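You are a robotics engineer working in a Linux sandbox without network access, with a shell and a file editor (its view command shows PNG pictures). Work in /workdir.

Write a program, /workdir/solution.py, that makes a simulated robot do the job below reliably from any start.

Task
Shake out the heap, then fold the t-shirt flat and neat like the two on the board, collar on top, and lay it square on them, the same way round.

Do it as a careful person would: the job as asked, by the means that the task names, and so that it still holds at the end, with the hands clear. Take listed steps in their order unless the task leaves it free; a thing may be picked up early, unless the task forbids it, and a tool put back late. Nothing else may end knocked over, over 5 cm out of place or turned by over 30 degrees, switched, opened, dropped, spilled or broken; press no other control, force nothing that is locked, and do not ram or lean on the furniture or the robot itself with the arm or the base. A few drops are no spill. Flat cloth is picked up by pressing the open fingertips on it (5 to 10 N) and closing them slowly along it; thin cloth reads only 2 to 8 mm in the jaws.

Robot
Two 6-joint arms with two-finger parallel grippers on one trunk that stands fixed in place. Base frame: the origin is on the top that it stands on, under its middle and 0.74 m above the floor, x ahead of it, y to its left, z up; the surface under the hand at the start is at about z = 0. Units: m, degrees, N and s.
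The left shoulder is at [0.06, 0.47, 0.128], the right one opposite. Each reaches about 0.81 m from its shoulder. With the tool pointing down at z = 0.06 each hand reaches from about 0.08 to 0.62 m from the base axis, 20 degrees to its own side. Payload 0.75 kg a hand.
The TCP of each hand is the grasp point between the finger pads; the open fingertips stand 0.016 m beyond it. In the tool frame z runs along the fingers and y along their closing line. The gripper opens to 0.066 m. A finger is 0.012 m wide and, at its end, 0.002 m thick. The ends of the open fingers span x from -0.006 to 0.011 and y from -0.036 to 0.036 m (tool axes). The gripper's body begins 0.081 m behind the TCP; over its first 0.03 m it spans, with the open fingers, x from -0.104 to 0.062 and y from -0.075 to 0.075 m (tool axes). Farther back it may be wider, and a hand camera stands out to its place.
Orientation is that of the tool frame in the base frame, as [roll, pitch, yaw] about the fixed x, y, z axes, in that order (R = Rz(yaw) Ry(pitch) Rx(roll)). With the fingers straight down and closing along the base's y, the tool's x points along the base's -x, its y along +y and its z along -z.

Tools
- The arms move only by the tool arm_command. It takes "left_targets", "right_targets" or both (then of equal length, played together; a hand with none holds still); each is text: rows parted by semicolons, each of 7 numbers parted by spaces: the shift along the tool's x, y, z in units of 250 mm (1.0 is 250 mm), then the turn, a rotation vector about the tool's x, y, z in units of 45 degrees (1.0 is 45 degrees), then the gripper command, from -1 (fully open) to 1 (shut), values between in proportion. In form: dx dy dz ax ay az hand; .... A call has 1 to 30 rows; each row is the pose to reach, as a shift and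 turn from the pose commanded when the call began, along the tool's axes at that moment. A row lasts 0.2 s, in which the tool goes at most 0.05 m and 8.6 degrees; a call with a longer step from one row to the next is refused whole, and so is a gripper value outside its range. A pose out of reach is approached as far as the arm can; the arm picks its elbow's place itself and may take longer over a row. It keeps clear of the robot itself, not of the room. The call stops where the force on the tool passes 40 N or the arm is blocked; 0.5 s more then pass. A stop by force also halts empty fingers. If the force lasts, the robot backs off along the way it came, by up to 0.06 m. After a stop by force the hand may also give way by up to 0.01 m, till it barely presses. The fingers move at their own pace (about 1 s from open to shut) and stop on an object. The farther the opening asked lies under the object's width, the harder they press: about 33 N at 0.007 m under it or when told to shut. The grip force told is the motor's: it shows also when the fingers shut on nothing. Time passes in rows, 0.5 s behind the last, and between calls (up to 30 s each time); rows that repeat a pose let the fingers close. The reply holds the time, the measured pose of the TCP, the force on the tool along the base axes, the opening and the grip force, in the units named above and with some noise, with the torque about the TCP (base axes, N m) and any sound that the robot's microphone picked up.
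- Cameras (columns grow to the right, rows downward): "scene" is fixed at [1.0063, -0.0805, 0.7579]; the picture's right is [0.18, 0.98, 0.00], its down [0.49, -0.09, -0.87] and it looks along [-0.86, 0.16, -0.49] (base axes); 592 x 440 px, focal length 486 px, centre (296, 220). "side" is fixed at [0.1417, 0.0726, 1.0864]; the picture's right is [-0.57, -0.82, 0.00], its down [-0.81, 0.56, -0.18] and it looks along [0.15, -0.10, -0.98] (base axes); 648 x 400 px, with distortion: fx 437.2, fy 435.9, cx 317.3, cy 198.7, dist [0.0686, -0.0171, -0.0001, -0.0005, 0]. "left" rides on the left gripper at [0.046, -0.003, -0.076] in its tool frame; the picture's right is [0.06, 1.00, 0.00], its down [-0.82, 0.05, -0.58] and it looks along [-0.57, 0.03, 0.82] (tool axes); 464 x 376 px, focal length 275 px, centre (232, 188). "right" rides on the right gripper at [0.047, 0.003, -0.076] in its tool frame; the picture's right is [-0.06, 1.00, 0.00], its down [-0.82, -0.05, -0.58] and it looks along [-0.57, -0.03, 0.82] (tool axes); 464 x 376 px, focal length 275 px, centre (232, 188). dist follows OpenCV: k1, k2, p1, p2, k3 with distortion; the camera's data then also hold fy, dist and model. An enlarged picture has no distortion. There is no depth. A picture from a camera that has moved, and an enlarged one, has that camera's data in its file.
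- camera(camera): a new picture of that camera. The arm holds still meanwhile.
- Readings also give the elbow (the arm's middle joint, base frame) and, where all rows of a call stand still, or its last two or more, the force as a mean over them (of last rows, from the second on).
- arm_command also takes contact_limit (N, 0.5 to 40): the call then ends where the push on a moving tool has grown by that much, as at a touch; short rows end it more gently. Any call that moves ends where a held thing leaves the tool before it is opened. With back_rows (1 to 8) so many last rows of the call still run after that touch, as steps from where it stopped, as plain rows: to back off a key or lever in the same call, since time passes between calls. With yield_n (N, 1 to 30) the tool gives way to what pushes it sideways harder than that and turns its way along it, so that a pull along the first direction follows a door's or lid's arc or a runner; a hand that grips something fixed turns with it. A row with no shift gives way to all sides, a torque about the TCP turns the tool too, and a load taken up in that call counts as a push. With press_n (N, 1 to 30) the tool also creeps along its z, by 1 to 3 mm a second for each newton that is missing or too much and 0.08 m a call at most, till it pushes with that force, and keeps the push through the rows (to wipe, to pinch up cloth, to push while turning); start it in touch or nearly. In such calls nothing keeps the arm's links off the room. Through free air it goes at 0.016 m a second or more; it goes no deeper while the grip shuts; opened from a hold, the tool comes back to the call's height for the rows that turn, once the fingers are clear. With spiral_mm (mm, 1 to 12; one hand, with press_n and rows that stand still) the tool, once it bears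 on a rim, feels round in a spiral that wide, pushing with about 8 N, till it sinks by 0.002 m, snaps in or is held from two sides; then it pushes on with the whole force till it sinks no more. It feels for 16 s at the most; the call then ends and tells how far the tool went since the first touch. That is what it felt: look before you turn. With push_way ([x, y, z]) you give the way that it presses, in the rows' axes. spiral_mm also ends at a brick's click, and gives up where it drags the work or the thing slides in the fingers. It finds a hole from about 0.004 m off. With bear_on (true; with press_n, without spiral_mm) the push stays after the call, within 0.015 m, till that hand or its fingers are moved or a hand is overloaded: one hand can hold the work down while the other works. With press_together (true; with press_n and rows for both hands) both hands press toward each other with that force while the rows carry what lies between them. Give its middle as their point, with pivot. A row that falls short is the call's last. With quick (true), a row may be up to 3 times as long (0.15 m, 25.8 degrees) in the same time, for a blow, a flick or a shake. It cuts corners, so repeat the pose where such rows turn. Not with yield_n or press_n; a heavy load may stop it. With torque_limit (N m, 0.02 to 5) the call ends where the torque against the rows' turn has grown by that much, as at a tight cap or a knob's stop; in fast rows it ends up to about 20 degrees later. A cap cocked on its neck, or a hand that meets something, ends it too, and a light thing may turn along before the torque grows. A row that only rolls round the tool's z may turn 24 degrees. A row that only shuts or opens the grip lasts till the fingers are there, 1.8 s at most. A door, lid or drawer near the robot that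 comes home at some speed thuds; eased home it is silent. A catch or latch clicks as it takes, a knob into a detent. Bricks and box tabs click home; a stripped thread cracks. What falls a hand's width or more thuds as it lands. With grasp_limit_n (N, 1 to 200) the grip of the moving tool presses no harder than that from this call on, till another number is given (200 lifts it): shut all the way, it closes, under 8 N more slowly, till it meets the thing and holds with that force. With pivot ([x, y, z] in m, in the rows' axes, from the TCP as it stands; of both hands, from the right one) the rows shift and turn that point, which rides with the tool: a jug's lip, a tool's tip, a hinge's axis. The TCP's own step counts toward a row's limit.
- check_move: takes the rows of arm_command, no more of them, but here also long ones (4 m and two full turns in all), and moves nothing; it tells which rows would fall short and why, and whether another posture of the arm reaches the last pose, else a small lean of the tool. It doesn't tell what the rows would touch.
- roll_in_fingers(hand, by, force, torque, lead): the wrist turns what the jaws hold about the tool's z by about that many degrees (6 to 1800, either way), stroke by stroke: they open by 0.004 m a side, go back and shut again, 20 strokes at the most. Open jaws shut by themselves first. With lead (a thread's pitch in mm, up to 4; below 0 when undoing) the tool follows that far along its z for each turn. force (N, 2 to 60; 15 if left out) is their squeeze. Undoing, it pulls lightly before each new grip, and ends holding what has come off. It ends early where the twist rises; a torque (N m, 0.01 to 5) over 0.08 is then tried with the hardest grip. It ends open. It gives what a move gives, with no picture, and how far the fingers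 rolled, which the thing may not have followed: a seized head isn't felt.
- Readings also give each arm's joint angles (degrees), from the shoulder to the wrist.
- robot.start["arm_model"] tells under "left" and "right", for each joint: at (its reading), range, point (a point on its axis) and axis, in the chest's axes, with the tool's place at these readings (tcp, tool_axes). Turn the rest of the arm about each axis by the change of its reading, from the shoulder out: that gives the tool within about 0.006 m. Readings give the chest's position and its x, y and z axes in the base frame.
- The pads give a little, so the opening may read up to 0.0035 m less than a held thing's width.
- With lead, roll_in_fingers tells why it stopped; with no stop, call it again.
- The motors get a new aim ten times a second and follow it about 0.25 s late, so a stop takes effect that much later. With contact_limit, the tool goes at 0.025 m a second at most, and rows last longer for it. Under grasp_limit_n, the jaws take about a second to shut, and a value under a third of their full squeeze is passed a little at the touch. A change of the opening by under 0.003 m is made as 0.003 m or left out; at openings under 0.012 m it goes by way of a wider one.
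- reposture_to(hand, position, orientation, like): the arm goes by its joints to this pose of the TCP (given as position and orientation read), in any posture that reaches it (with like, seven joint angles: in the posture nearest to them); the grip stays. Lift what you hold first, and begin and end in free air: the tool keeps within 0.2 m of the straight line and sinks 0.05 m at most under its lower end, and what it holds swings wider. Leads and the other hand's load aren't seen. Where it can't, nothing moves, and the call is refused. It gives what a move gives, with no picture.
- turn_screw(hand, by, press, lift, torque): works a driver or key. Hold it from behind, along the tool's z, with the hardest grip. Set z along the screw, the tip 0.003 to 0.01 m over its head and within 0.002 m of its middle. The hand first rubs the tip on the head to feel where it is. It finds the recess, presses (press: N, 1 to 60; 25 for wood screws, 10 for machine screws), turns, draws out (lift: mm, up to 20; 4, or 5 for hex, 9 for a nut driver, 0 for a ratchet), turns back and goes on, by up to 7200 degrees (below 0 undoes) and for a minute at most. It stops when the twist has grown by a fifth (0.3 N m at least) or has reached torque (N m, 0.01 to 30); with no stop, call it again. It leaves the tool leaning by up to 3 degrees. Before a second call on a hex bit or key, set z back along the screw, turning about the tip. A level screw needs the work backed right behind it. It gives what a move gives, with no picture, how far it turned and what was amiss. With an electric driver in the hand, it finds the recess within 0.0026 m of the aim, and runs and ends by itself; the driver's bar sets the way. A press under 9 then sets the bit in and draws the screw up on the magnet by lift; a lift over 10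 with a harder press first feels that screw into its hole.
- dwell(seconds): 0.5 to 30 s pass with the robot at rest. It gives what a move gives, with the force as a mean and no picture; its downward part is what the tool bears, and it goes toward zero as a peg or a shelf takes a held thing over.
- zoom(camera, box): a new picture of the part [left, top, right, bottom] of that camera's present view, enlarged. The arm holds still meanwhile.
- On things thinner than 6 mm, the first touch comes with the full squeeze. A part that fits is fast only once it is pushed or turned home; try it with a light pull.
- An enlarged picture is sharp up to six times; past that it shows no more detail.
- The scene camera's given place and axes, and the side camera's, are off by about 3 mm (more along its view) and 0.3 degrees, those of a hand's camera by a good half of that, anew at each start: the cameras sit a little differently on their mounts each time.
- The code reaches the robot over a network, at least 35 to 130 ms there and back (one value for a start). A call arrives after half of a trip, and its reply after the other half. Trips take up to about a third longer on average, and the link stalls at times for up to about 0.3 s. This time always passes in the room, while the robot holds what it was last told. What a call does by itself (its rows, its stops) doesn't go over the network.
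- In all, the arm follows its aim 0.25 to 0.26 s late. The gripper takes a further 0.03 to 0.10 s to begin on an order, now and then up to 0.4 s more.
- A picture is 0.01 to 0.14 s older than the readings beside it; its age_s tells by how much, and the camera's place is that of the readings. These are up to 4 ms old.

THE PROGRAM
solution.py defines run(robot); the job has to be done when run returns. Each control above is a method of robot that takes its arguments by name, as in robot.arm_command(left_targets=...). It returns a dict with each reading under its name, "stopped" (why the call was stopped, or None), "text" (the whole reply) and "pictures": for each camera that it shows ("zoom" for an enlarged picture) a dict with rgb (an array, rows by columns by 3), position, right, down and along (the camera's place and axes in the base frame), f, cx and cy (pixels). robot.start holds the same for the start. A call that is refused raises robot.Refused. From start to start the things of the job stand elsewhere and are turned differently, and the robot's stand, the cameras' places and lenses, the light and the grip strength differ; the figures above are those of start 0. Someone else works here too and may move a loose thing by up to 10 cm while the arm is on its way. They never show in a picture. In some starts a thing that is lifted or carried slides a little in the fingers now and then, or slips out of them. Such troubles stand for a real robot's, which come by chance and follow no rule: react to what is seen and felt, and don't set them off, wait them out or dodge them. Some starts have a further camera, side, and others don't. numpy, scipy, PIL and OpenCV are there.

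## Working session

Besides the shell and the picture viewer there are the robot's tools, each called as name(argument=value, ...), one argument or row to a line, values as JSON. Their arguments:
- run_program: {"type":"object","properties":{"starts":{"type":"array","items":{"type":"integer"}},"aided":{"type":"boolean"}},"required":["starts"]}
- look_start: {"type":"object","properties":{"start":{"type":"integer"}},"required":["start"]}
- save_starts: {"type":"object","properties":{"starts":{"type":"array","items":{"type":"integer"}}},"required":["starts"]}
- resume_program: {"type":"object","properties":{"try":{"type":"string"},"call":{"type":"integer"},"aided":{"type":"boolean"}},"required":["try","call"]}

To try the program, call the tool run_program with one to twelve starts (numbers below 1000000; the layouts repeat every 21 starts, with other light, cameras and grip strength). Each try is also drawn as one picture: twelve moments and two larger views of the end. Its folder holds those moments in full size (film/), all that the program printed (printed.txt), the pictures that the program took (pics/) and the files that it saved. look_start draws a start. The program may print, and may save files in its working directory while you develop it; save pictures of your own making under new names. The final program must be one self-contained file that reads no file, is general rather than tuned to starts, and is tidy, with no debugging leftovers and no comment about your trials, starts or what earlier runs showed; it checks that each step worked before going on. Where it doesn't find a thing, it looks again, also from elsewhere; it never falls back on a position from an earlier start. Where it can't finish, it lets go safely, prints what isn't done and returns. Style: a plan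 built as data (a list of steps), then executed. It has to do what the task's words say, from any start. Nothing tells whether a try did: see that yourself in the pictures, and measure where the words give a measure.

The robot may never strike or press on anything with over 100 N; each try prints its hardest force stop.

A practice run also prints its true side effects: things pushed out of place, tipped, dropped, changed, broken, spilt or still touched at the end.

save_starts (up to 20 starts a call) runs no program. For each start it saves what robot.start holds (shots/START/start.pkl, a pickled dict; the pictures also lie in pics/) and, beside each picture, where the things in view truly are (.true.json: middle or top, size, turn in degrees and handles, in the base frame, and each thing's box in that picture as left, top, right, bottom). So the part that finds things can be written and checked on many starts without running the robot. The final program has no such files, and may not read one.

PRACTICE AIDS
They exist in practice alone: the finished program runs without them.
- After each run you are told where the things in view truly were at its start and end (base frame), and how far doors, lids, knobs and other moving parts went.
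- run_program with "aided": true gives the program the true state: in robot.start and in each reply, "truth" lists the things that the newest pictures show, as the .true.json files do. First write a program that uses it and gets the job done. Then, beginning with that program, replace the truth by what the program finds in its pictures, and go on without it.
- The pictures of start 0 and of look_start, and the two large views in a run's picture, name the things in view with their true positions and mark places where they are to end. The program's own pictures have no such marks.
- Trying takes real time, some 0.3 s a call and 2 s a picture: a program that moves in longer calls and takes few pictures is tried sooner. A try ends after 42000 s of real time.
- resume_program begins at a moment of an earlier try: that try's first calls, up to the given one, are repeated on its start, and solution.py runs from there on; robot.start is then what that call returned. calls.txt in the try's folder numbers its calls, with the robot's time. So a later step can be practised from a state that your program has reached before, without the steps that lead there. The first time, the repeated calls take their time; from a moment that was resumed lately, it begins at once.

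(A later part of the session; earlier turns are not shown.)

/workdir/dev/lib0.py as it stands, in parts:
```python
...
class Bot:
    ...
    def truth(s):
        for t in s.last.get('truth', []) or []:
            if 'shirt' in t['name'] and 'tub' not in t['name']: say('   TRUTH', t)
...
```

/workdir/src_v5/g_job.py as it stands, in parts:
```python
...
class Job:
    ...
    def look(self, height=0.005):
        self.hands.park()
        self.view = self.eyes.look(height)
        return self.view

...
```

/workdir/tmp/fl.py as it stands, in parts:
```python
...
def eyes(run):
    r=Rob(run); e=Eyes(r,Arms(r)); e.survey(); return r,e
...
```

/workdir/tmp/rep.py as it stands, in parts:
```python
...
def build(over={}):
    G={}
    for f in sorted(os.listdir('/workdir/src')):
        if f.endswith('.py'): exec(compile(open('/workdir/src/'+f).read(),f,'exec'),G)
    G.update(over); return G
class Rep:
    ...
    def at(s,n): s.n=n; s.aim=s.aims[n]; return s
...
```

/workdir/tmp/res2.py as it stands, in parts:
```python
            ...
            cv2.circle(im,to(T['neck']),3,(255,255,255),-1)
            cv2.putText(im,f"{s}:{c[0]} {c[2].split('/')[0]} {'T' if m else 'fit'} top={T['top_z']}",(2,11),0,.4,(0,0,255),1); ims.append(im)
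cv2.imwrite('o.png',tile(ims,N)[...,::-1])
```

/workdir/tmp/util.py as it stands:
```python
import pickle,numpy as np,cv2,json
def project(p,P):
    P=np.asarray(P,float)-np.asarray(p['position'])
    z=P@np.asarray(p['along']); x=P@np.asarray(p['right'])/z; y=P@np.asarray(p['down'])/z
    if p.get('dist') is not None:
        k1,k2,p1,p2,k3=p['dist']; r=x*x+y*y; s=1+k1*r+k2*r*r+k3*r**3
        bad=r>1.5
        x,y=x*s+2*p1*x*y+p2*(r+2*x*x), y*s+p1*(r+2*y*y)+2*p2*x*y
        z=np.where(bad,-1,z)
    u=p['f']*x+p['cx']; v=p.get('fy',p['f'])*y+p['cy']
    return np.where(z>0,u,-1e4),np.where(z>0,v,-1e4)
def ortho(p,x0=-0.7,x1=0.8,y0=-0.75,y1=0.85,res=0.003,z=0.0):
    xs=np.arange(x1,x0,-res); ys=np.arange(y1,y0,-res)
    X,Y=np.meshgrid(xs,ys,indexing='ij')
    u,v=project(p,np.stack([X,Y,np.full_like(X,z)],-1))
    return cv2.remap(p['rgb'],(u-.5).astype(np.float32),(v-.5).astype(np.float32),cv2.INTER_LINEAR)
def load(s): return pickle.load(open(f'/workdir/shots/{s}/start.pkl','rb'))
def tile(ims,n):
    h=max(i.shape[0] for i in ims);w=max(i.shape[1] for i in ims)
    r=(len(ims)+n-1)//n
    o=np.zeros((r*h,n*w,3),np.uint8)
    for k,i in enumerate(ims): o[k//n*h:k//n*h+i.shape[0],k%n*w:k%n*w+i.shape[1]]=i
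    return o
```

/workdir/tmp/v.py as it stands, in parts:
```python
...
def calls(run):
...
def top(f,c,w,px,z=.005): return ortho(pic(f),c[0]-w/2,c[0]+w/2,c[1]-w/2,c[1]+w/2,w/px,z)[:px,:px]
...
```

```bash
cd /workdir; cat src/f_board.py; cat dev/shim.py | head -120; ls tmp/*.py
```

```text
SHOWN, TAPER = np.array([0.205, 0.231]), 0.06  # the pile's outline, which narrows toward its lower end
STEPS = np.arange(14) * 0.015  # how far a stroke has gone
DRIFT = 0.12  # a stroke may go astray by that share of its length
DRAG_FORCE, GYRATION = 7, 0.155  # friction holds the board back as if at that radius


class Glimpse:
    """The pile as a camera shows it near where it is expected: the rays to its outline and the places of its print."""

    def __init__(self, sight, tint, expected, margin, fingertips=None):
        self.eye, self.pivot = sight.eye, fingertips
        searched = sight.seen & sight.behind(expected, margin)
        red = sight.coloured(tint) & searched
        self.cloth = largest(closed(red, 0.012), red)
        require(area(self.cloth) > 0.008, 'the pile is not seen')
        self.marks = GRID[(depth_in(self.cloth) > 0.008) & (sight.light > -0.45) & (sight.strength < 0.2)]
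        self.jutting = area(red & ~sight.behind(expected, 0.02))
        edge = outline(self.cloth)[::2]
        fingers = grown(depth_in((sight.light < -0.75) & (sight.strength < 0.25)) > 0.018, 0.022)
        hidden = ~searched | (~sight.clear if fingertips is None else fingers)
        self.rays = raised(edge[~lookup(grown(hidden, 0.006), edge)], sight.height) - sight.eye

    def places(self, height, tilt=(0, 0, 0)):
        """Where the rays meet a level. A hand is turned by an unknown tilt about its fingertips."""
        eye, rays = self.eye, self.rays
        if self.pivot is not None:
            turn = Rotation.from_rotvec(tilt)
            eye, rays = self.pivot + turn.apply(eye - self.pivot), turn.apply(rays)
        return eye[:2] + rays[:, :2] * ((height - eye[2]) / rays[:, 2:])

    def rough_frame(self):
        """The print lies toward the hem."""
        require(len(self.marks) > 20, 'the way round of the pile is not seen')
        middle, _, angle = cv2.minAreaRect(GRID[self.cloth].astype(np.float32))
        away = bearing(middle - self.marks.mean(0))
        return Frame(middle, away + wrap(angle - away, 90))


def outside(glimpses, pile, top, size=SHOWN, tilt=(0, 0, 0)):
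    """How far each ray passes outside the pile, along s and along t, at the level where it comes closest."""
    levels = [np.vstack([glimpse.places(height, tilt) for glimpse in glimpses]) for height in np.linspace(0.018, top - 0.01, 3)]
    local = pile.local(levels)
    off = abs(local) - size / 2 + np.maximum(-local[..., 1:], 0) * (TAPER, 0)
    return off[off.max(2).argmin(0), np.arange(off.shape[1])]


def fit_pile(glimpses, guess, top):
    """The pile's frame that agrees best with the glimpses."""
    def off(values):
        return outside(glimpses, Frame(values[:2], values[2]), top, values[3:5], values[5:])

    def misses(values):
        return np.r_[off(values).max(1), (values[3:5] - SHOWN).repeat(20) * 0.3, values[5:] * 0.1]

    require(sum(len(glimpse.rays) for glimpse in glimpses) > 40, 'the pile is not seen')
    values = [*guess.origin, guess.angle, *SHOWN, 0, 0, 0]
    for loss in ('soft_l1', 'cauchy'):
        values = optimize.least_squares(misses, values, loss=loss, f_scale=0.003, x_scale=[1, 1, 300, 1, 1, 3, 3, 3]).x
    fitting = (abs(off(values)) < 0.006) & (off(values) < 0.006).all(1, keepdims=True)
    require(fitting.any(1).mean() > 0.5 and fitting.sum(0).min() > 20, 'the pile is not made out')
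    return Frame(values[:2], values[2])


class Strokes:
    """The ways to drag the board with one hand. A stroke takes a hitch some way, both in the board's own axes, and so
    moves the board along an arc. Places are complex here: t - is."""

    def __init__(self):
        s, t, self.ways = np.transpose([(s, t, way) for s, t in lattice(0.065, 0.08, 0.07) for way in range(0, 360, 15)])
        self.hitches, way = t - 1j * s, np.exp(1j * np.radians(self.ways))
        rates = (self.hitches.conj() * way).imag / (GYRATION ** 2 + abs(self.hitches) ** 2)
        self.turns = rates[:, None] * STEPS
        self.shifts = (way - 1j * rates * self.hitches)[:, None] * STEPS * np.exp(0.5j * self.turns) * np.sinc(self.turns / 2 / np.pi)

    def frames(self, start, kind, steps):
        shifts = self.shifts[kind, :steps + 1]
        return [Frame(start.place((-shift.imag, shift.real)), start.angle + np.degrees(turn)) for shift, turn in zip(shifts, self.turns[kind])]

    def search(self, start, goal, discs):
        """The first strokes (kind, steps) of the best ways to the goal that keep the board off the discs (x, y, radius)."""
        places, angles, costs = np.array([complex(*start.origin)]), np.radians([start.angle]), np.zeros(1)
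        firsts, found = None, []
        for _ in range(4):
            places = places[:, None, None] + np.exp(1j * angles)[:, None, None] * self.shifts
            angles = angles[:, None, None] + self.turns
            facing = np.exp(1j * angles)
            hand = places + facing * self.hitches[:, None]
            lack = np.maximum(abs(abs(hand - complex(*SHOULDER['left'][:2])) - 0.38) - 0.18, 0) + np.maximum(0.11 - abs(hand + 0.01), 0)
            for x, y, radius in discs:
                local = (complex(x, y) - places) / facing
                gap = np.hypot(np.maximum(abs(local.real) - BOARD[1] / 2, 0), np.maximum(abs(local.imag) - BOARD[0] / 2, 0))
                lack += np.maximum(radius + DRIFT * STEPS - gap, 0)
            costs = (costs[:, None, None] + 0.02 + 0.1 * STEPS + 4 * lack.cumsum(2) + (STEPS == 0)).ravel()
            places, angles = places.ravel(), angles.ravel()
            left = np.hypot(abs(places - complex(*goal.origin)), 0.1 * wrap(angles - np.radians(goal.angle), 2 * np.pi))
            best = np.argsort(costs + left)[:30000]
            cells = np.rint(np.column_stack([places[best].real, places[best].imag, 0.25 * angles[best]]) / 0.015)
            best = best[np.sort(np.unique(cells, axis=0, return_index=True)[1])[:600000 // self.turns.size]]
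            firsts = best if firsts is None else firsts[best // self.turns.size]
            places, angles, costs = places[best], angles[best], costs[best]
            found += zip(costs + 3 * left[best], firsts)
        return [divmod(first, len(STEPS)) for first in dict.fromkeys(first for _, first in sorted(found))]


class Board:
    """Finds the board with the pile, and slides it about with the left hand. Only that hand reaches it where it belongs."""

    def __init__(self, arms, eyes, hands):
        self.arms, self.eyes, self.hands = arms, eyes, hands
        self.home, self.top, self.strokes = None, PILE_TOP, Strokes()

    def glimpse(self, expected, margin, back, height):
        """Look at a place with the left hand's camera, from nearer its shoulder."""
        back = min(back, distance(expected.origin, SHOULDER['left'][:2]) - 0.21)
        spot = Frame(expected.origin, azimuth('left', expected.origin)).place((0, -back))
        tilt = max(bearing((height + 0.045, back + 0.046)) - 47, -22)
        there = {'left': pose(raised(spot, height), tilt=tilt, opening=JAWS)}
        self.arms.move(*self.hands.release(['left']), leg(there, 0.5, swing=True), leg(there, rows=2))
        return Glimpse(self.eyes.sight('left', self.top - 0.005), self.eyes.tint, expected, margin, self.arms.measured('left')[:3])

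    def from_afar(self, expected, margin):
        """The glimpses of the fixed cameras."""
        self.hands.park()
        glimpses = []
        for camera in self.eyes.cameras:
            with contextlib.suppress(Trouble):
                glimpses.append(Glimpse(self.eyes.sight(camera, self.top - 0.005), self.eyes.tint, expected, margin))
        return glimpses

    def locate(self, expected, margin=0.05):
        """Find the pile near where it is expected: with the fixed cameras and, if they do not make it out, the hand's as well."""
        glimpses = self.from_afar(expected, margin)
        with contextlib.suppress(Trouble):
            return self.eyes.note_pile(fit_pile(glimpses, expected, self.top))
        glimpses += [self.glimpse(expected, margin + 0.03, *view) for view in ((0.2, 0.27), (0.1, 0.27), (0.2, 0.13))]
        self.eyes.note_pile(fit_pile(glimpses, expected, self.top))

    def find(self):
        """Find the pile afresh: first where it was, or where the fixed cameras saw other cloth, then all round behind the mast."""
        seen = sorted((GRID[blob].mean(0) for blob in blobs(self.eyes.elsewhere & grown(self.eyes.top, 0.1), 0.004)), key=np.linalg.norm)
        guesses = [place for place in seen if distance(place, SHOULDER['left'][:2]) < 0.65][:1]
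        guesses += [SHOULDER['left'][:2] + 0.45 * heading(angle) for angle in (-135, -165, -110)]
        for guess in ([self.eyes.pile.origin] if self.eyes.pile else []) + guesses:
            with contextlib.suppress(Trouble):
                middle = GRID[self.glimpse(Frame(guess, 0), 0.15, 0.2, 0.27).cloth].mean(0)
                return self.locate(self.glimpse(Frame(middle, 0), 0.12, 0.2, 0.27).rough_frame())
        raise Trouble('the pile is not found')

    def track(self, expected):
        """Find the pile where it is expected, or else afresh."""
        try:
            self.locate(expected)
        except Trouble:
            self.find()

    def handling(self, kind, frames):
        """The hand's poses for a stroke."""
        hitch, height = self.strokes.hitches[kind], PILE_TOP - 0.008
        ways, leans = np.transpose(list(itertools.product(range(0, 360, 45), (0, -15, 15))))
        poses = np.stack([standing('left', raised(frame.place((-hitch.imag, hitch.real)), height), frame.angle + ways, leans, PINCH)
                          for frame in frames], 1)
        gaps = clearance('left', poses.reshape(-1, 7), []).reshape(len(poses), -1).min(1)
        best = np.argmin(60 * np.maximum(0.025 - gaps, 0) + abs(leans) / 25 + (poses[:, :, ROLL] ** 2).max(1) / 130 ** 2)
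        require(gaps[best] > 0.004, 'the hand has no room')
        return poses[best]

    def stroke(self, poses):
        """Press the fingertips on the pile till they sink no more, and take it along."""
        above, near = ({'left': changed(poses[0], z=self.top + height)} for height in (0.11, 0.03))
        self.arms.move(*self.hands.release(['left']), leg(above, 0.6, swing=True), leg(near, 0.3))
        poses[:, :2] += self.arms.aim['left'][:2] - self.arms.measured('left')[:2]
        poses[:, Z] = self.top + 0.004
        for _ in range(4):
            self.arms.move(leg({'left': poses[0]}, 0.1), leg({'left': poses[0]}, rows=4), press_n=DRAG_FORCE)
            sunk, poses[:, Z] = poses[0, Z] - self.arms.aim['left'][Z], self.arms.aim['left'][Z]
            if sunk < 0.004:
                break
        self.arms.move(*(leg({'left': p}, 0.1) for p in poses[1:]), leg({'left': poses[-1]}), press_n=DRAG_FORCE)

    def pat(self, places):
        """Pat the top shirt down at these places of the pile."""
        legs, pile = self.hands.release(['left']), self.eyes.pile
        for place in pile.place(places):
            down = self.hands.pinches({'left': (place, pile.axes[1])}, leeway=0, surface=PILE_TOP)[0]['left']
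            down = changed(down, opening=0.05)
            up = {'left': changed(down, z=self.top + 0.05)}
            legs += [leg(up, 0.45), leg({'left': down}, 0.2), leg({'left': down}), leg(up, 0.2)]
        self.arms.move(*legs)

    def judge(self):
        """How much of the print shows on the pile, how far it lies off the pile's middle, and how much cloth juts out."""
        pile = self.eyes.pile
        glimpses = self.from_afar(pile, 0.08)
        jutting = max((glimpse.jutting for glimpse in glimpses), default=0)
        marks = max((pile.local(glimpse.marks) for glimpse in glimpses if glimpse.eye[2] > 2 * distance(glimpse.eye[:2], pile.origin)),
                    key=len, default=())
        if len(marks) * CELL ** 2 < 0.75 * PRINT_AREA:
            near = self.glimpse(pile, 0.08, 0.1, 0.3)
            marks = max(marks, fit_pile([near], pile, self.top).local(near.marks), key=len)
        require(len(marks), 'the front of the shirt does not show')
        return len(marks) * CELL ** 2, marks.mean(0), jutting

    def is_at(self, goal, shift, turn):
        return distance(self.eyes.pile.origin, goal.origin) < shift and abs(wrap(self.eyes.pile.angle - goal.angle)) < turn

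    def bring(self, goal, shift, turn, cloth=()):
        """Slide the board till it is that near the goal, looking after each stroke. It keeps off the robot and the cloth."""
        discs = [(0, 0, MAST[0][2] + 0.004), (*SHOULDER['left'][:2], 0.118)] + [(*place, 0.008) for place in cloth]
        for _ in range(9):
            if self.is_at(goal, shift, turn):
                return
            for kind, steps in self.strokes.search(self.eyes.pile, goal, discs)[:30]:
                frames = self.strokes.frames(self.eyes.pile, kind, steps)
                with contextlib.suppress(Trouble):
                    poses = self.handling(kind, frames)
                    break
            else:
                raise Trouble('there is no way to move the board')
            self.stroke(poses)
            self.track(frames[-1])
        require(self.is_at(goal, shift, turn), 'the board does not get to its place')


# ---- development shim
import json, sys, time, traceback
_run, _LOG, _T0 = run, open('log.txt', 'w'), time.time()
def say(*a): print(*a, file=_LOG, flush=True)
def r3(v, n=3): return np.round(np.asarray(v, float), n).tolist()
class TimeUp(BaseException): pass
class Logged:
    def __init__(s, robot):
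        s.r, s.start, s.Refused, s.n, s.cpu, s.t, s.last = robot, robot.start, robot.Refused, 0, time.process_time(), 0, robot.start
    def __getattr__(s, name):
        def call(**k):
            if time.time() - _T0 > CAP * 60 and not FINISHING[0]: raise TimeUp()
            cpu = time.process_time() - s.cpu; s.n += 1
            try: r = getattr(s.r, name)(**k)
            except s.Refused as e: s.n -= 1; say('REFUSED', name, e); raise
            finally: s.cpu = time.process_time()
            s.t = r.get('time_s', s.t); s.last = r
            where = '/'.join(f.name for f in traceback.extract_stack()[:-1] if f.name not in ('run', 'call', 'send', 'move', '<module>', 'w', '<listcomp>', 'co2', 'p2'))
            where = where.split('/')[-3:]
            o = f"[{s.n} t={s.t:.1f} w={time.time()-_T0:.0f} cpu={cpu:.2f}] {name} {'/'.join(where)} " + ' '.join(f'{a}={v.count(";")+1 if a.endswith("targets") else v}' for a, v in k.items())
            for cam, p in (r.get('pictures') or {}).items() if name in ('camera', 'zoom') else ():
                cam = cam if name == 'camera' else 'z' + k['camera']
                cv2.imwrite(f'my{s.n:03d}_{cam}.png', p['rgb'][..., ::-1]); json.dump({a: np.asarray(v).tolist() for a, v in p.items() if a != 'rgb'}, open(f'my{s.n:03d}_{cam}.json', 'w'))
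            if r.get('stopped'): o += f" STOP={r['stopped']}"
            for h in HANDS:
                if h + '_targets' in k:
                    o += f"\n     {h[0]} p={r[h+'_position']} o={r[h+'_orientation']} F={r[h+'_contact_force']} op={r[h+'_opening']} gf={r[h+'_grip_force']} q={[round(q) for q in r[h+'_joint angles']]}"
            if name == 'arm_command':
                extra = [l for l in r['text'].splitlines() if not l.startswith(('left_', 'right_', 'time_s', 'chest')) and l.strip()]
                if extra: o += '\n     TEXT ' + ' | '.join(extra)[:400]
            say(o)
            for t in r.get('truth') or []:
                if t['name'].endswith('t-shirt') and 'own_corners' in t and (name not in ('camera', 'zoom') or k['camera'] != 'side'):
                    say('     TRUTH', json.dumps({a: t.get(a) for a in ('own_corners', 'neck', 'top_z', 'lies_open')}))
            return r
        return call
FINISHING = [False]
def run(robot):
    G = globals()
    c = robot.start['pictures']['scene']['position'] if 'scene' in robot.start.get('pictures', {}) else (0, 0)
    V = VARIANTS.get((round(float(c[0]), 3), round(float(c[1]), 3)), {}); G.update(V); say('variant', V); print('variant', V)
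    R = Logged(robot)
    for t in robot.start.get('truth') or []: say('START', t)
    def snap():
        if SNAP: R.camera(camera='scene')
    def after(cls, name, fn):
        old = getattr(cls, name)
        def w(self, *a, **k):
            o = old(self, *a, **k); fn(self, o, *a); return o
        setattr(cls, name, w)
    def sent(self, o, rows, options):
        for h, p in rows.items(): say(f'     {h[0]} aim={r3(p[-1,:3])} {r3(p[-1,3:6],0)} got={r3(self.measured(h)[:3])} {r3(self.measured(h)[3:6],0)}')
    after(Arms, 'send', sent)
    after(Hands, 'hoist', lambda *a: snap())
    def closeup(cam, points):
        P = robot.start['pictures'].get(cam)
        if P is None or not SNAP: return
        u, v = project(P, np.asarray(points, float)); h, w = P['rgb'].shape[:2]
        box = [int(max(u.min(), 0)), int(max(v.min(), 0)), int(min(u.max(), w - 1)), int(min(v.max(), h - 1))]
        if box[2] - box[0] > 20 and box[3] - box[1] > 20:
            with contextlib.suppress(R.Refused): R.zoom(camera=cam, box=box)
    def carried(self, o, *a):
        if sys._getframe(2).f_code.co_name in ('lay', 'trail', 'put_down'): return
        P = [self.arms.aim[h][:3] for h in HANDS]
        closeup('scene', [p * (1, 1, k) + (x, y, 0.05 * k) for p in P for k in (0, 1) for x in (-.16, .16) for y in (-.12, .12)])
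    after(Hands, 'carry', carried)
    def portrait(s, near=True):
        p = s.eyes.pile
        for cam in ('side', 'scene'): closeup(cam, [raised(c, z) for c in corners(p, BOARD + 0.08) for z in (0, 0.09)])
        if SNAP and near:
            with contextlib.suppress(Trouble): s.glimpse(p, 0.1, 0.1, 0.27)
            for t in R.last.get('truth') or []: say('  NOW', t)
    after(Job, 'put_back', lambda s, o: s.board.top > PILE_TOP and portrait(s.board))
    before0 = Board.pat
    def pat2(s, *a):
        s.hands.park(); portrait(s, near=False); return before0(s, *a)
    Board.pat = pat2
    after(Job, 'measure_piece', lambda s, o: closeup('side', [raised(s.piece.place((a, b)), 0) for a in (-.3, .3) for b in (-.04, .29)]))
    after(Shirt, '__init__', lambda s, o, *a: say(f'  SHIRT n={R.n} o={r3(s.origin)} a={s.angle:.1f} up={s.face_up} shown={s.shown:.2f} lack={s.lacking:.2f} cov={s.covered:.2f} stray={s.stray:.2f} open={s.is_open()}'))
    after(Job, 'survey', lambda s, o: say('  SITES', *[f'{r3(f.origin)} {f.angle}' for f in (s.runway, s.berth, s.pocket)]))
    co = G['cheapest_of']
    def co2(plans, *m):
        why = []
        def p2(plan, *c):
            tag = plan.__name__ + ':' + ','.join('-' if a is None else ('H' if a.is_hem else 'q' if a.is_square else 'o') if isinstance(a, Tip) else str(a) for a in c)
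            try: o = plan(*c); why.append((round(float(o[0]), 1), tag)); return o
            except Trouble as e: why.append((999, tag + ' ' + str(e)[-12:])); raise
        try: return co([(p2, *p) for p in plans], *m)
        finally: say('  CHOICE', sys._getframe(1).f_code.co_name, sorted(why)[:4], [w[1] for w in why if w[0] == 999 and ('side' in w[1] or 'H,H' in w[1])][:4])
    G['cheapest_of'] = co2
    def before(cls, name, fn):
        old = getattr(cls, name)
        def w(self, *a, **k):
            fn(self, *a); return old(self, *a, **k)
        setattr(cls, name, w)
    before(Job, 'lay', lambda s, landing, *a: say(f"  LAY n={R.n} t={R.t:.0f} {'far' if landing is None else 'hem' if landing is s.runway else 'side'} {a[:3]}"))
    bm = Job.by_middle
    def bm2(s):
        try: return bm(s)
        except Trouble as e: say('  MIDDLE', e); raise
    Job.by_middle = bm2
    def piled(s, o, p):
        if TRUE and 'truth' in R.last and not any('board' in t['name'] for t in R.last['truth']): sys._getframe(2).f_locals['self'].glimpse(p, 0.1, 0.2, 0.27)
        T = sorted((t for t in R.last.get('truth') or [] if 'own_corners' not in t and 'tub' not in t['name']), key=lambda t: -t['centre'][2])
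        say(f'  PILE n={R.n} {r3(p.origin)} {p.angle:.1f}', *[f"| {t['name'][:1]} {r3((p.origin - t['centre'][:2]) * 1000, 0)} {wrap(p.angle - t['yaw'] - 90):.0f}" for t in T])
    after(Eyes, 'note_pile', piled)
    after(Board, 'handling', lambda s, o, k, fr: say(f'  STROKE ({-s.strokes.hitches[k].imag:.2f},{s.strokes.hitches[k].real:.2f}) {s.strokes.ways[k]:.0f}x{len(fr)-1} -> {r3(fr[-1].origin)} {fr[-1].angle:.1f}'))
    bo = G['borders']
    def bo2(v, f, axis, lines):
        o = bo(v, f, axis, lines); say(f'  BORDERS n={R.n} axis={axis} {r3(np.asarray(o)[:, ::max(len(lines) // 3, 1)])}'); return o
    G['borders'] = bo2
    after(Job, 'measure_piece', lambda s, o: say(f'  PIECE {r3(s.piece.origin)} {s.piece.angle:.1f} length={s.length:.3f}'))
    def judged(s, o):
        say(f'  JUDGE n={R.n} shown={o[0] / PRINT_AREA:.2f} off={r3(o[1])} jut={o[2]:.4f}'); portrait(s)
    after(Board, 'judge', judged)
    req = G['require']
    def soft(c, m):
        if not c and sys._getframe(1).f_code.co_name in SOFT: say('  SOFT', m); print('soft:', m)
tmp/bl.py
tmp/bl2.py
tmp/brd.py
tmp/brd2.py
tmp/cal.py
tmp/cl.py
tmp/ds.py
tmp/dv.py
tmp/edit1.py
tmp/edit2.py
tmp/edit3.py
tmp/edit4.py
tmp/edit5.py
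tmp/edit6.py
tmp/f_board_pushes.py
tmp/fl.py
tmp/geo.py
tmp/gl.py
tmp/gl2.py
tmp/gl3.py
tmp/hc.py
tmp/hc2.py
tmp/ins.py
tmp/lays.py
tmp/lk.py
tmp/mid.py
tmp/mkset.py
tmp/pk.py
tmp/pm.py
tmp/pm2.py
tmp/pm3.py
tmp/po.py
tmp/pol.py
tmp/polv.py
tmp/pr.py
tmp/reh.py
tmp/rep.py
tmp/res.py
tmp/res2.py
tmp/rv.py
tmp/seq.py
tmp/show.py
tmp/sites.py
tmp/sites2.py
tmp/sites3.py
tmp/util.py
tmp/v.py
tmp/v1.py
tmp/v10.py
tmp/v11.py
tmp/v12.py
tmp/v13.py
tmp/v14.py
tmp/v2.py
tmp/v3.py
tmp/v4.py
tmp/v5.py
tmp/v6.py
tmp/v7.py
tmp/v8.py
tmp/v9.py
tmp/vis.py
tmp/wv.py
tmp/z.py
tmp/zl.py
```

```bash
cd /workdir; sed -n 120,160p dev/shim.py; cat tmp/seq.py; cat tmp/rep.py; cat dev/ed.py; for l in 47; do grep -E "^\[(5[0-9]|6[0-9]|7[0-9]) |TROUBLE|CHOICE|MIDDLE|LAY|SHIRT" runs/018_start$l/log.txt | cut -c1-190 | sed -n 1,90p; done
```

```text
        if not c and sys._getframe(1).f_code.co_name in SOFT: say('  SOFT', m); print('soft:', m)
        else: req(c, m)
    G['require'] = soft
    def staged(name, fn):
        def w(job):
            say(f'== {name} t={R.t:.0f} n={R.n}')
            try: fn(job)
            except Trouble as e:
                say('  TROUBLE', e, '/'.join(f'{f.name}:{f.lineno}' for f in traceback.extract_tb(e.__traceback__)[1:])); print(f't={R.t:.0f} n={R.n}', end=' '); snap(); raise
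        return w
    new = {fn: staged(name, getattr(Job, fn.__name__)) for name, fn, _ in PLAN}
    PLAN[:] = [(name, new[fn], new[back]) for name, fn, back in PLAN]
    try: _run(R)
    except TimeUp: print('TIME UP'); say('TIME UP')
    except Exception: say(traceback.format_exc()); print(traceback.format_exc()[-600:])
    FINISHING[0] = True
    for cam in robot.start['pictures']:
        if cam in ('side', 'scene'): R.camera(camera=cam)
    print(f't={R.t:.0f} calls={R.n} wall={(time.time()-_T0)/60:.0f} min')
"""seq.py RUN lanes[:lo:hi] : the view after each lay/trail, with kind and the true grips"""
from v import *
def parse(run):
    n=0; TR={}; got={}; ev=[]; cur={}; W={}; T={}
    for l in open(f'/workdir/runs/{run}/log.txt'):
        m=re.match(r'\[(\d+) t=([\d.]+) .*?\] (\S+) (\S*)',l)
        if m: n=int(m[1]); got[n]=cur=dict(cur); W[n]=m[4]; T[n]=float(m[2])
        if 'TRUTH' in l: TR[n]=json.loads(l.split('TRUTH')[1])
        m=re.match(r'\s+([lr]) aim=(\[.*?\]) (\[.*?\]) got=(\[.*?\])',l)
        if m: cur[m[1]]=np.array(eval(m[4]))
        m=re.match(r'  LAY n=(\d+) t=\d+ (\w+) (.*)',l)
        if m: ev.append((n,m[2]+('-' if m[3].strip().endswith('-1)') else '')))
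        if 'arm_command' in l and 'trail/carry' in l: ev.append((n,'trail'))
    return TR,got,ev,W,T
def lab(t,p):
    P=np.array(t['own_corners']+[t['neck']]); e=np.linalg.norm(P-p,axis=1); k=e.argmin(); return ('HhCcN'[k] if e[k]<.075 else '-')+(f'{e[k]*100:.0f}' if e[k]<.075 else '')
if __name__=='__main__':
    px=int(os.environ.get('PX',175)); N=int(os.environ.get('N',9)); ims=[]; c=(.19,.09); w=.74
    for a in sys.argv[2:]:
        s,*r=a.split(':'); lo,hi=map(int,r) if r else (0,999); run=f'{sys.argv[1]}_start{s}'; TR,got,ev,W,T=parse(run); C=calls(run)
        for n,kind in ev:
            k=next((i for i,x in enumerate(C) if x[0]>n and x[1]=='side' and 'has_moved' not in x[2]),None)
            if k is None or not lo<=C[k][0]<=hi: continue
            m=C[k][0]; im=top(C[k][4],c,w,px); im=np.where(im.sum(2,keepdims=True)>0,im,top(C[k+1][4],c,w,px)) if k+1<len(C) else im
            im=(255*(im/255.)**.8).astype('u1').copy(); to=lambda q:(int((c[1]+w/2-q[1])/w*px),int((c[0]+w/2-q[0])/w*px)); t=TR.get(m+1) or TR[max(x for x in TR if x<=m)]
            for q,col in zip(t['own_corners']+[t['neck']],[(0,255,255),(0,120,255),(255,255,0),(255,150,0),(255,255,255)]): cv2.circle(im,to(q),2,col,-1)
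            cv2.putText(im,f"{s}:{m} {kind} {lab(t,got[m]['l'])} {lab(t,got[m]['r'])}",(2,11),0,.4,(0,255,0),1); ims.append(im)
        while len(ims)%N and not os.environ.get('PACK'): ims.append(np.zeros((1,1,3),'u1'))
    cv2.imwrite('o.png',tile(ims,N)[...,::-1]); print(len(ims))
"""offline replay of saved pictures through src/: Rep(run).at(n) then use .eyes"""
from v import *
cv2.setNumThreads(1)
def build(over={}):
    G={}
    for f in sorted(os.listdir('/workdir/src')):
        if f.endswith('.py'): exec(compile(open('/workdir/src/'+f).read(),f,'exec'),G)
    G.update(over); return G
class Rep:
    def __init__(s,G,run,survey=True):
        s.G,s.run=G,run; s.poses={}; s.aims={}; s.truth={}; cur={h:G['PARK'][h].copy() for h in G['HANDS']}; aim=dict(cur); n=0; s.where={}
        for l in open(f'/workdir/runs/{run}/log.txt'):
            m=re.match(r'\[(\d+) t=([\d.]+) .*?\] (\S+) (\S*)',l)
            if m: n=int(m[1]); s.poses[n]=cur=dict(cur); s.aims[n]=aim=dict(aim); s.where[n]=m[4]
            if 'TRUTH' in l: s.truth[n]=json.loads(l.split('TRUTH')[1])
            m=re.match(r'\s+([lr]) aim=(\[.*?\]) (\[.*?\]) got=(\[.*?\]) (\[.*?\])',l)
            if m: h='left' if m[1]=='l' else 'right'; cur[h]=np.array(eval(m[4])+eval(m[5])+[0]); aim[h]=np.array(eval(m[2])+eval(m[3])+[0])
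        if os.path.exists(f'/workdir/runs/{run}/my002_side.png'): s.files={c[0]:(c[1],c[4]) for c in calls(run)}
        else:
            import rv; s.files={c[0]:(c[1],c[4]) for c in rv.calls(run)}
        s.start={'pictures':{'side':0,'scene':0}}; s.room=[]; s.eyes=G['Eyes'](s,s)
        if survey: s.at(min(s.files)); s.eyes.survey()
    def at(s,n): s.n=n; s.aim=s.aims[n]; return s
    def measured(s,h): return s.poses[s.n][h]
    def camera(s,camera):
        n=next(k for k in sorted(s.files) if k>=s.n and s.files[k][0]==camera); p=pic(s.files[n][1])
        return {'pictures':{camera:{k:(np.array(v) if isinstance(v,list) else v) for k,v in p.items()}}}
def sub(f,a,b):
    s=open('/workdir/src/'+f).read(); assert s.count(a)==1,(f,a,s.count(a)); open('/workdir/src/'+f,'w').write(s.replace(a,b))
def cut(f,a,b,new):
    s=open('/workdir/src/'+f).read(); i=s.index(a); j=s.index(b,i) if b else len(s); open('/workdir/src/'+f,'w').write(s[:i]+new+s[j:])
A,B,C,D,E,F,G='a_base.py b_arms.py c_eyes.py d_shape.py e_hands.py f_board.py g_job.py'.split()
  CHOICE pick_up [(0.0, 'plan:right,q'), (0.1, 'plan:right,q'), (0.2, 'plan:right,o'), (0.2, 'plan:right,o')] []
  CHOICE shake_out [(-0.8, 'by_corners:o,-'), (-0.6, 'by_corners:o,-'), (-0.2, 'by_corners:o,-')] []
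  CHOICE spread [(-0.8, 'by_corners:-,o'), (-0.7, 'by_corners:-,o'), (-0.6, 'by_corners:-,o'), (999, 'by_corners:-,o or the hands')] []
  LAY n=27 t=45 far (np.float64(0.42), 0.39)
  SHIRT n=32 o=[0.171, 0.066] a=211.0 up=False shown=0.72 lack=0.00 cov=1.00 stray=0.00 open=True
  CHOICE spread [(-3.1, 'by_corners:H,H'), (-2.6, 'by_corners:H,-'), (-0.8, 'by_corners:-,H'), (-0.8, 'by_corners:H,-')] ['by_corners:H,H  would cross']
  LAY n=36 t=64 hem (0.297, 0.46, 1)
  SHIRT n=41 o=[0.236, 0.115] a=11.0 up=False shown=1.04 lack=0.04 cov=0.95 stray=0.00 open=True
  SHIRT n=44 o=[0.23, 0.112] a=12.0 up=False shown=1.02 lack=0.04 cov=0.96 stray=0.00 open=True
  CHOICE spread [(-4.5, 'by_side:1'), (-3.1, 'by_corners:H,H'), (-0.9, 'by_corners:q,H'), (-0.6, 'by_corners:H,o')] ['by_side:-1 e free table', 'by_corners:H,H  would cross']
  LAY n=48 t=82 side (0.378, 0.33, -1)
[50 t=86.4 w=3686 cpu=0.00] camera lay/<lambda>/snap camera=scene
[51 t=90.0 w=3820 cpu=0.17] arm_command lay/carry/play left_targets=14 right_targets=14 quick=True
[52 t=90.0 w=3824 cpu=0.00] camera find_shirt/look/sight camera=side
[53 t=90.0 w=3829 cpu=0.04] camera find_shirt/look/sight camera=scene
  SHIRT n=53 o=[0.212, 0.15] a=-60.0 up=True shown=1.04 lack=0.08 cov=0.90 stray=0.00 open=True
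[54 t=93.3 w=3892 cpu=0.20] arm_command find_shirt/park/play left_targets=9 right_targets=9 quick=True
[55 t=93.3 w=3893 cpu=0.00] camera find_shirt/look/sight camera=side
[56 t=93.3 w=3895 cpu=0.04] camera find_shirt/look/sight camera=scene
  SHIRT n=56 o=[0.215, 0.141] a=-62.0 up=True shown=1.05 lack=0.10 cov=0.90 stray=0.00 open=True
  MIDDLE the shirt does not lie flat
  CHOICE spread [(-3.5, 'by_side:-1'), (-3.3, 'by_side:1'), (-0.8, 'by_corners:q,q'), (-0.6, 'by_corners:H,o')] []
[57 t=96.8 w=3915 cpu=0.49] arm_command pinch/pinch/play left_targets=11 right_targets=11 quick=True
[58 t=96.8 w=3918 cpu=0.00] camera has_moved/look/sight camera=side
[59 t=96.8 w=3925 cpu=0.04] camera has_moved/look/sight camera=scene
[60 t=99.8 w=3994 cpu=0.01] arm_command find_shirt/park/play left_targets=8 right_targets=8 quick=True
[61 t=99.8 w=3996 cpu=0.00] camera find_shirt/look/sight camera=side
[62 t=99.8 w=3998 cpu=0.04] camera find_shirt/look/sight camera=scene
  SHIRT n=62 o=[0.215, 0.141] a=-62.0 up=True shown=1.05 lack=0.10 cov=0.90 stray=0.00 open=True
  MIDDLE the shirt does not lie flat
  CHOICE spread [(-3.5, 'by_side:-1'), (-3.3, 'by_side:1'), (-2.0, 'by_corners:H,H'), (-0.4, 'by_corners:q,o')] ['by_corners:H,H  would cross']
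[63 t=103.3 w=4016 cpu=0.47] arm_command pinch/pinch/play left_targets=11 right_targets=11 quick=True
[64 t=103.3 w=4019 cpu=0.00] camera has_moved/look/sight camera=side
[65 t=103.3 w=4023 cpu=0.04] camera has_moved/look/sight camera=scene
[66 t=106.4 w=4081 cpu=0.01] arm_command find_shirt/park/play left_targets=8 right_targets=8 quick=True
[67 t=106.4 w=4083 cpu=0.00] camera find_shirt/look/sight camera=side
[68 t=106.4 w=4085 cpu=0.04] camera find_shirt/look/sight camera=scene
  SHIRT n=68 o=[0.215, 0.141] a=-62.0 up=True shown=1.05 lack=0.10 cov=0.90 stray=0.00 open=True
  MIDDLE the shirt does not lie flat
  CHOICE spread [(-3.5, 'by_side:-1'), (-3.3, 'by_side:1'), (-0.5, 'by_corners:q,o'), (-0.4, 'by_corners:q,o')] []
[69 t=110.0 w=4106 cpu=0.51] arm_command pinch/pinch/play left_targets=11 right_targets=11 quick=True
[70 t=110.0 w=4109 cpu=0.00] camera has_moved/look/sight camera=side
[71 t=110.0 w=4114 cpu=0.04] camera has_moved/look/sight camera=scene
[72 t=112.9 w=4169 cpu=0.01] arm_command find_shirt/park/play left_targets=8 right_targets=8 quick=True
[73 t=112.9 w=4171 cpu=0.00] camera find_shirt/look/sight camera=side
[74 t=112.9 w=4172 cpu=0.05] camera find_shirt/look/sight camera=scene
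  SHIRT n=74 o=[0.215, 0.141] a=-62.0 up=True shown=1.05 lack=0.10 cov=0.90 stray=0.00 open=True
  MIDDLE the shirt does not lie flat
  CHOICE spread [(-3.5, 'by_side:-1'), (-3.3, 'by_side:1'), (-0.4, 'by_corners:q,o'), (-0.2, 'by_corners:q,o')] ['by_corners:H,H  would cross']
[75 t=116.4 w=4195 cpu=0.49] arm_command pinch/pinch/play left_targets=11 right_targets=11 quick=True
[76 t=116.4 w=4199 cpu=0.00] camera has_moved/look/sight camera=side
[77 t=116.4 w=4203 cpu=0.04] camera has_moved/look/sight camera=scene
[78 t=119.3 w=4260 cpu=0.01] arm_command find_shirt/park/play left_targets=8 right_targets=8 quick=True
[79 t=119.3 w=4261 cpu=0.00] camera find_shirt/look/sight camera=side
  SHIRT n=80 o=[0.215, 0.141] a=-62.0 up=True shown=1.05 lack=0.10 cov=0.90 stray=0.00 open=True
  MIDDLE the shirt does not lie flat
  CHOICE spread [(-3.5, 'by_side:-1'), (-3.3, 'by_side:1'), (-0.4, 'by_corners:q,o'), (-0.2, 'by_corners:q,o')] ['by_corners:H,H  would cross']
  SHIRT n=86 o=[0.215, 0.141] a=-62.0 up=True shown=1.05 lack=0.10 cov=0.90 stray=0.00 open=True
  MIDDLE the shirt does not lie flat
  CHOICE spread [(-3.5, 'by_side:-1'), (-3.3, 'by_side:1'), (-0.5, 'by_corners:q,o'), (-0.4, 'by_corners:q,o')] []
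  SHIRT n=92 o=[0.215, 0.141] a=-62.0 up=True shown=1.05 lack=0.10 cov=0.90 stray=0.00 open=True
  MIDDLE the shirt does not lie flat
  CHOICE spread [(-3.5, 'by_side:-1'), (-3.3, 'by_side:1'), (-0.4, 'by_corners:q,o'), (-0.1, 'by_corners:q,o')] ['by_corners:H,H  would cross']
  TROUBLE the shirt does not come to lie flat spread:1290
  CHOICE pick_up [(-0.2, 'plan:left,q'), (0.4, 'plan:left,o'), (0.4, 'plan:left,o'), (0.4, 'plan:right,o')] []
  CHOICE shake_out [(-1.1, 'by_corners:-,q'), (-0.9, 'by_corners:-,o'), (999, 'by_corners:-,o or the hands')] []
  CHOICE spread [(-1.2, 'by_corners:q,-'), (-0.8, 'by_corners:o,-'), (999, 'by_corners:o,- re too close'), (999, 'by_corners:o,- re too close')] []
  LAY n=121 t=179 far (np.float64(0.42), 0.39)
  SHIRT n=126 o=[0.13, -0.017] a=266.0 up=False shown=0.54 lack=0.11 cov=0.83 stray=0.00 open=False
  CHOICE spread [(-1.1, 'by_corners:-,q'), (-1.1, 'by_corners:q,-'), (-0.7, 'by_corners:-,q'), (-0.6, 'by_corners:-,o')] []
  LAY n=128 t=197 far (np.float64(0.43), 0.39)
  SHIRT n=133 o=[0.194, 0.012] a=272.0 up=False shown=0.76 lack=0.10 cov=0.79 stray=0.00 open=True
  SHIRT n=136 o=[0.126, 0.058] a=191.0 up=False shown=0.62 lack=0.07 cov=0.91 stray=0.02 open=True
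  CHOICE spread [(-0.7, 'by_corners:o,o'), (-0.7, 'by_corners:q,o'), (-0.5, 'by_corners:o,o'), (-0.4, 'by_corners:o,o')] []
  LAY n=140 t=218 far (0.43, 0.39)
  SHIRT n=145 o=[0.144, 0.05] a=202.0 up=False shown=0.64 lack=0.01 cov=0.99 stray=0.00 open=True
  CHOICE spread [(-2.9, 'by_corners:H,H'), (-2.6, 'by_corners:H,-'), (-0.7, 'by_corners:H,-'), (-0.6, 'by_corners:-,H')] ['by_corners:H,H  would cross']
  LAY n=149 t=238 hem (0.297, 0.46, 1)
  SHIRT n=154 o=[0.269, 0.169] a=24.0 up=False shown=1.15 lack=0.03 cov=0.89 stray=0.00 open=True
  SHIRT n=157 o=[0.248, 0.157] a=24.0 up=False shown=1.09 lack=0.02 cov=0.95 stray=0.00 open=True
  CHOICE spread [(-4.5, 'by_side:1'), (-0.7, 'by_corners:H,H'), (-0.5, 'by_corners:H,o'), (-0.5, 'by_corners:o,o')] ['by_side:-1 e free table', 'by_corners:H,H  would cross']
  LAY n=161 t=258 side (0.378, 0.33, -1)
  SHIRT n=166 o=[0.194, 0.156] a=-65.0 up=True shown=1.07 lack=0.07 cov=0.90 stray=0.00 open=True
  SHIRT n=169 o=[0.194, 0.156] a=-65.0 up=True shown=1.07 lack=0.08 cov=0.90 stray=0.00 open=True
  MIDDLE the shirt does not lie flat
  CHOICE spread [(-3.5, 'by_side:-1'), (-3.3, 'by_side:1'), (-2.8, 'by_corners:H,H'), (-0.8, 'by_corners:H,H')] ['by_corners:H,H  would cross', 'by_corners:H,H  would cross', 'by_corners:H,H
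  LAY n=173 t=278 side (0.378, 0.33, -1)
  SHIRT n=178 o=[0.212, 0.141] a=-55.0 up=True shown=1.06 lack=0.01 cov=0.99 stray=0.00 open=True
  SHIRT n=181 o=[0.212, 0.138] a=-56.0 up=True shown=1.06 lack=0.01 cov=0.99 stray=0.00 open=True
  CHOICE by_middle [(3.6, 'plan:0.022,0.022'), (3.9, 'plan:0.022,0.036'), (4.2, 'plan:0.022,0.05'), (4.2, 'plan:0.036,0.022')] []
```

```bash
cd /workdir/tmp; cat v.py | head -60; cat > hm.py <<'EOF'
"""hm.py RUN lanes : replay every has_moved"""
from rep import *
G=build(); ims=[]
for s in sys.argv[2:]:
    run=f'{sys.argv[1]}_start{s}'; R=Rep(G,run); C=calls(run); last=None; out=[]
    for i,c in enumerate(C):
        if c[1]!='side': continue
        if 'has_moved' not in c[2]:
            if 'look' in c[2]: last=c[0]
            continue
        if last is None: continue
        try:
            v=R.at(last).eyes.look(); now=R.at(c[0]).eyes.look()
        except Exception as e: continue
        places=[p[:2] for p in R.aims[c[0]].values() if p[2]<.1]
        GRID,distance,depth_in,area=(G[k] for k in 'GRID distance depth_in area'.split())
        near=np.any([distance(GRID,p)<.1 for p in places],0)
        a=now.cloth&(depth_in(v.bare)>.012)&near; b=now.bare&(depth_in(v.cloth)>.012)&near
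        T0,T1=(R.truth[max(k for k in R.truth if k<=m+1)] for m in (last,c[0]))
        mv=np.abs(np.array(T0['own_corners'])-T1['own_corners']).max()
        out.append(f'{c[0]}:{area(a)*1e4:.0f}+{area(b)*1e4:.0f}'+(f'(mv{mv*100:.0f})' if mv>.01 else ''))
        if area(a|b)>.0012 and len(ims)<16 and not any(x[0]==s and abs(x[1]-c[0])<30 for x in ims):
            im=np.zeros(a.shape+(3,),'u1'); im[v.cloth]=(90,0,0); im[now.cloth]+=np.array((0,70,0),'u1'); im[now.bare&~v.cloth]=(60,60,60); im[a]=(255,255,0); im[b]=(0,255,255)
            cc=(.19,.09); w=.74; lo=((np.array(cc)-w/2-G['ORIGIN'])/G['CELL']).astype(int); k=int(w/G['CELL'])
            im=im[lo[0]:lo[0]+k,lo[1]:lo[1]+k][::-1,::-1].copy(); cv2.putText(im,f'{s}:{c[0]}',(2,12),0,.45,(255,255,255),1)
            ims.append((s,c[0],np.hstack([im,top(c[4],cc,w,k)])))
    print(s,*out)
if ims: cv2.imwrite('o.png',tile([x[2] for x in ims],2)[...,::-1])
EOF
python hm.py 018 47 55 18 41 40
```

```text
"""v.py 016/28:lo-hi[,n..] ... [cams=side,zside] [px= n= w= c= z=]  : pictures of a run (myNNN files); side/zside as top views"""
import sys,glob,os,re,json
from util import *
def pic(f):
    d=json.load(open(f[:-4]+'.json')); d['rgb']=cv2.imread(f)[...,::-1].copy(); return d
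def calls(run):
    W={}
    for l in open(f'/workdir/runs/{run}/log.txt'):
        m=re.match(r'\[(\d+) t=([\d.]+) .*?\] (?:camera|zoom) (\S*) ',l)
        if m: W[int(m[1])]=(m[3],float(m[2]))
    out=[]
    for f in sorted(glob.glob(f'/workdir/runs/{run}/my*.png')):
        n,cam=os.path.basename(f)[2:-4].split('_'); out.append((int(n),cam,*W.get(int(n),('',0)),f))
    return out
def top(f,c,w,px,z=.005): return ortho(pic(f),c[0]-w/2,c[0]+w/2,c[1]-w/2,c[1]+w/2,w/px,z)[:px,:px]
def crop(f,P,w,px):
    p=pic(f); P=np.array(P); u,v=project(p,P[None]); h=p['f']*w/2/np.linalg.norm(np.array(p['position'])-P)
    return cv2.warpAffine(p['rgb'],np.array([[px/2/h,0,px/2-u[0]*px/2/h],[0,px/2/h,px/2-v[0]*px/2/h]]),(px,px),flags=cv2.INTER_CUBIC)
def fit(a,px):
    k=px/max(a.shape[:2]); a=cv2.resize(a,None,fx=k,fy=k,interpolation=cv2.INTER_AREA); o=np.zeros((px,px,3),'u1'); o[:a.shape[0],:a.shape[1]]=a[:px,:px]; return o
if __name__=='__main__':
    kw=dict(px=220,n=8,w=.7,c=(.15,.08),z=.005,g=.8,raw=0,row=1); ims=[]; cams=None
    for a in sys.argv[1:]:
        if a.startswith('cams='): cams=a[5:].split(',')
        elif '=' in a: k,v=a.split('='); kw[k]=eval(v)
    px=kw['px']
    for a in [a for a in sys.argv[1:] if '=' not in a]:
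        r,*ns=a.split(':'); r=r.replace('/','_start'); want=set(); exact=set()
        for x in (ns[0].split(',') if ns else ['0-999']):
            if '-' in x: lo,hi=map(int,x.split('-')); want|=set(range(lo,hi+1))
            else: exact.add(int(x))
        C=calls(r)
        for i,(n,cam,where,t,f) in enumerate(C):
            if n not in exact:
                if n not in want: continue
                if cams:
                    if ('snap' if cam=='scene' and 'snap' in where else cam) not in cams or 'has_moved' in where: continue
                elif 'has_moved' in where or (cam=='scene' and 'snap' not in where): continue
            if cam=='side' and not kw['raw']:
                im=top(f,kw['c'],kw['w'],px,kw['z'])
                if i+1<len(C) and C[i+1][1]=='scene': im=np.where(im.sum(2,keepdims=True)>0,im,top(C[i+1][4],kw['c'],kw['w'],px,kw['z']))
            elif cam=='scene' and not kw['raw']: im=crop(f,[.2,.08,.27],.9,px) if 'snap' in where else crop(f,[*kw['c'],kw['z']],kw['w'],px)
            else: im=fit(pic(f)['rgb'],px)
            im=(255*(im/255.)**kw['g']).astype('u1').copy(); cv2.putText(im,f"{r.split('start')[1]}:{n} {where.split('/')[0][-9:]} {t:.0f}",(2,11),0,.38,(0,255,255),1); ims.append(im)
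        while kw['row'] and len(ims)%kw['n']: ims.append(np.zeros((1,1,3),np.uint8))
    cv2.imwrite('/workdir/tmp/o.png',tile(ims,kw['n'])[...,::-1]); print(len(ims))
47 7:0+0 34:0+0(mv2) 46:0+0 58:0+0 64:0+0 70:0+0 76:0+0 82:0+0 88:0+0 94:0+0 101:2+0 138:5+0 147:0+0(mv5) 159:0+0 171:0+0 185:0+0 237:63+0
55 7:74+0 14:0+0 62:0+0(mv1) 74:10+0 86:3+0 98:36+0 104:0+0 118:18+0 125:19+0 132:19+0 139:17+0 146:17+0 153:14+0 227:32+0 238:27+0
18 7:36+0 15:0+0 45:1+0 57:8+0 85:1+0 134:0+0(mv1) 140:0+0 152:0+0 164:4+0
41 7:0+0 15:0+0 45:1+0 59:0+0 67:0+0 75:1+0 143:37+0
40 7:0+0 15:0+0 48:0+0(mv2) 60:0+0 74:0+0 134:47+0
```

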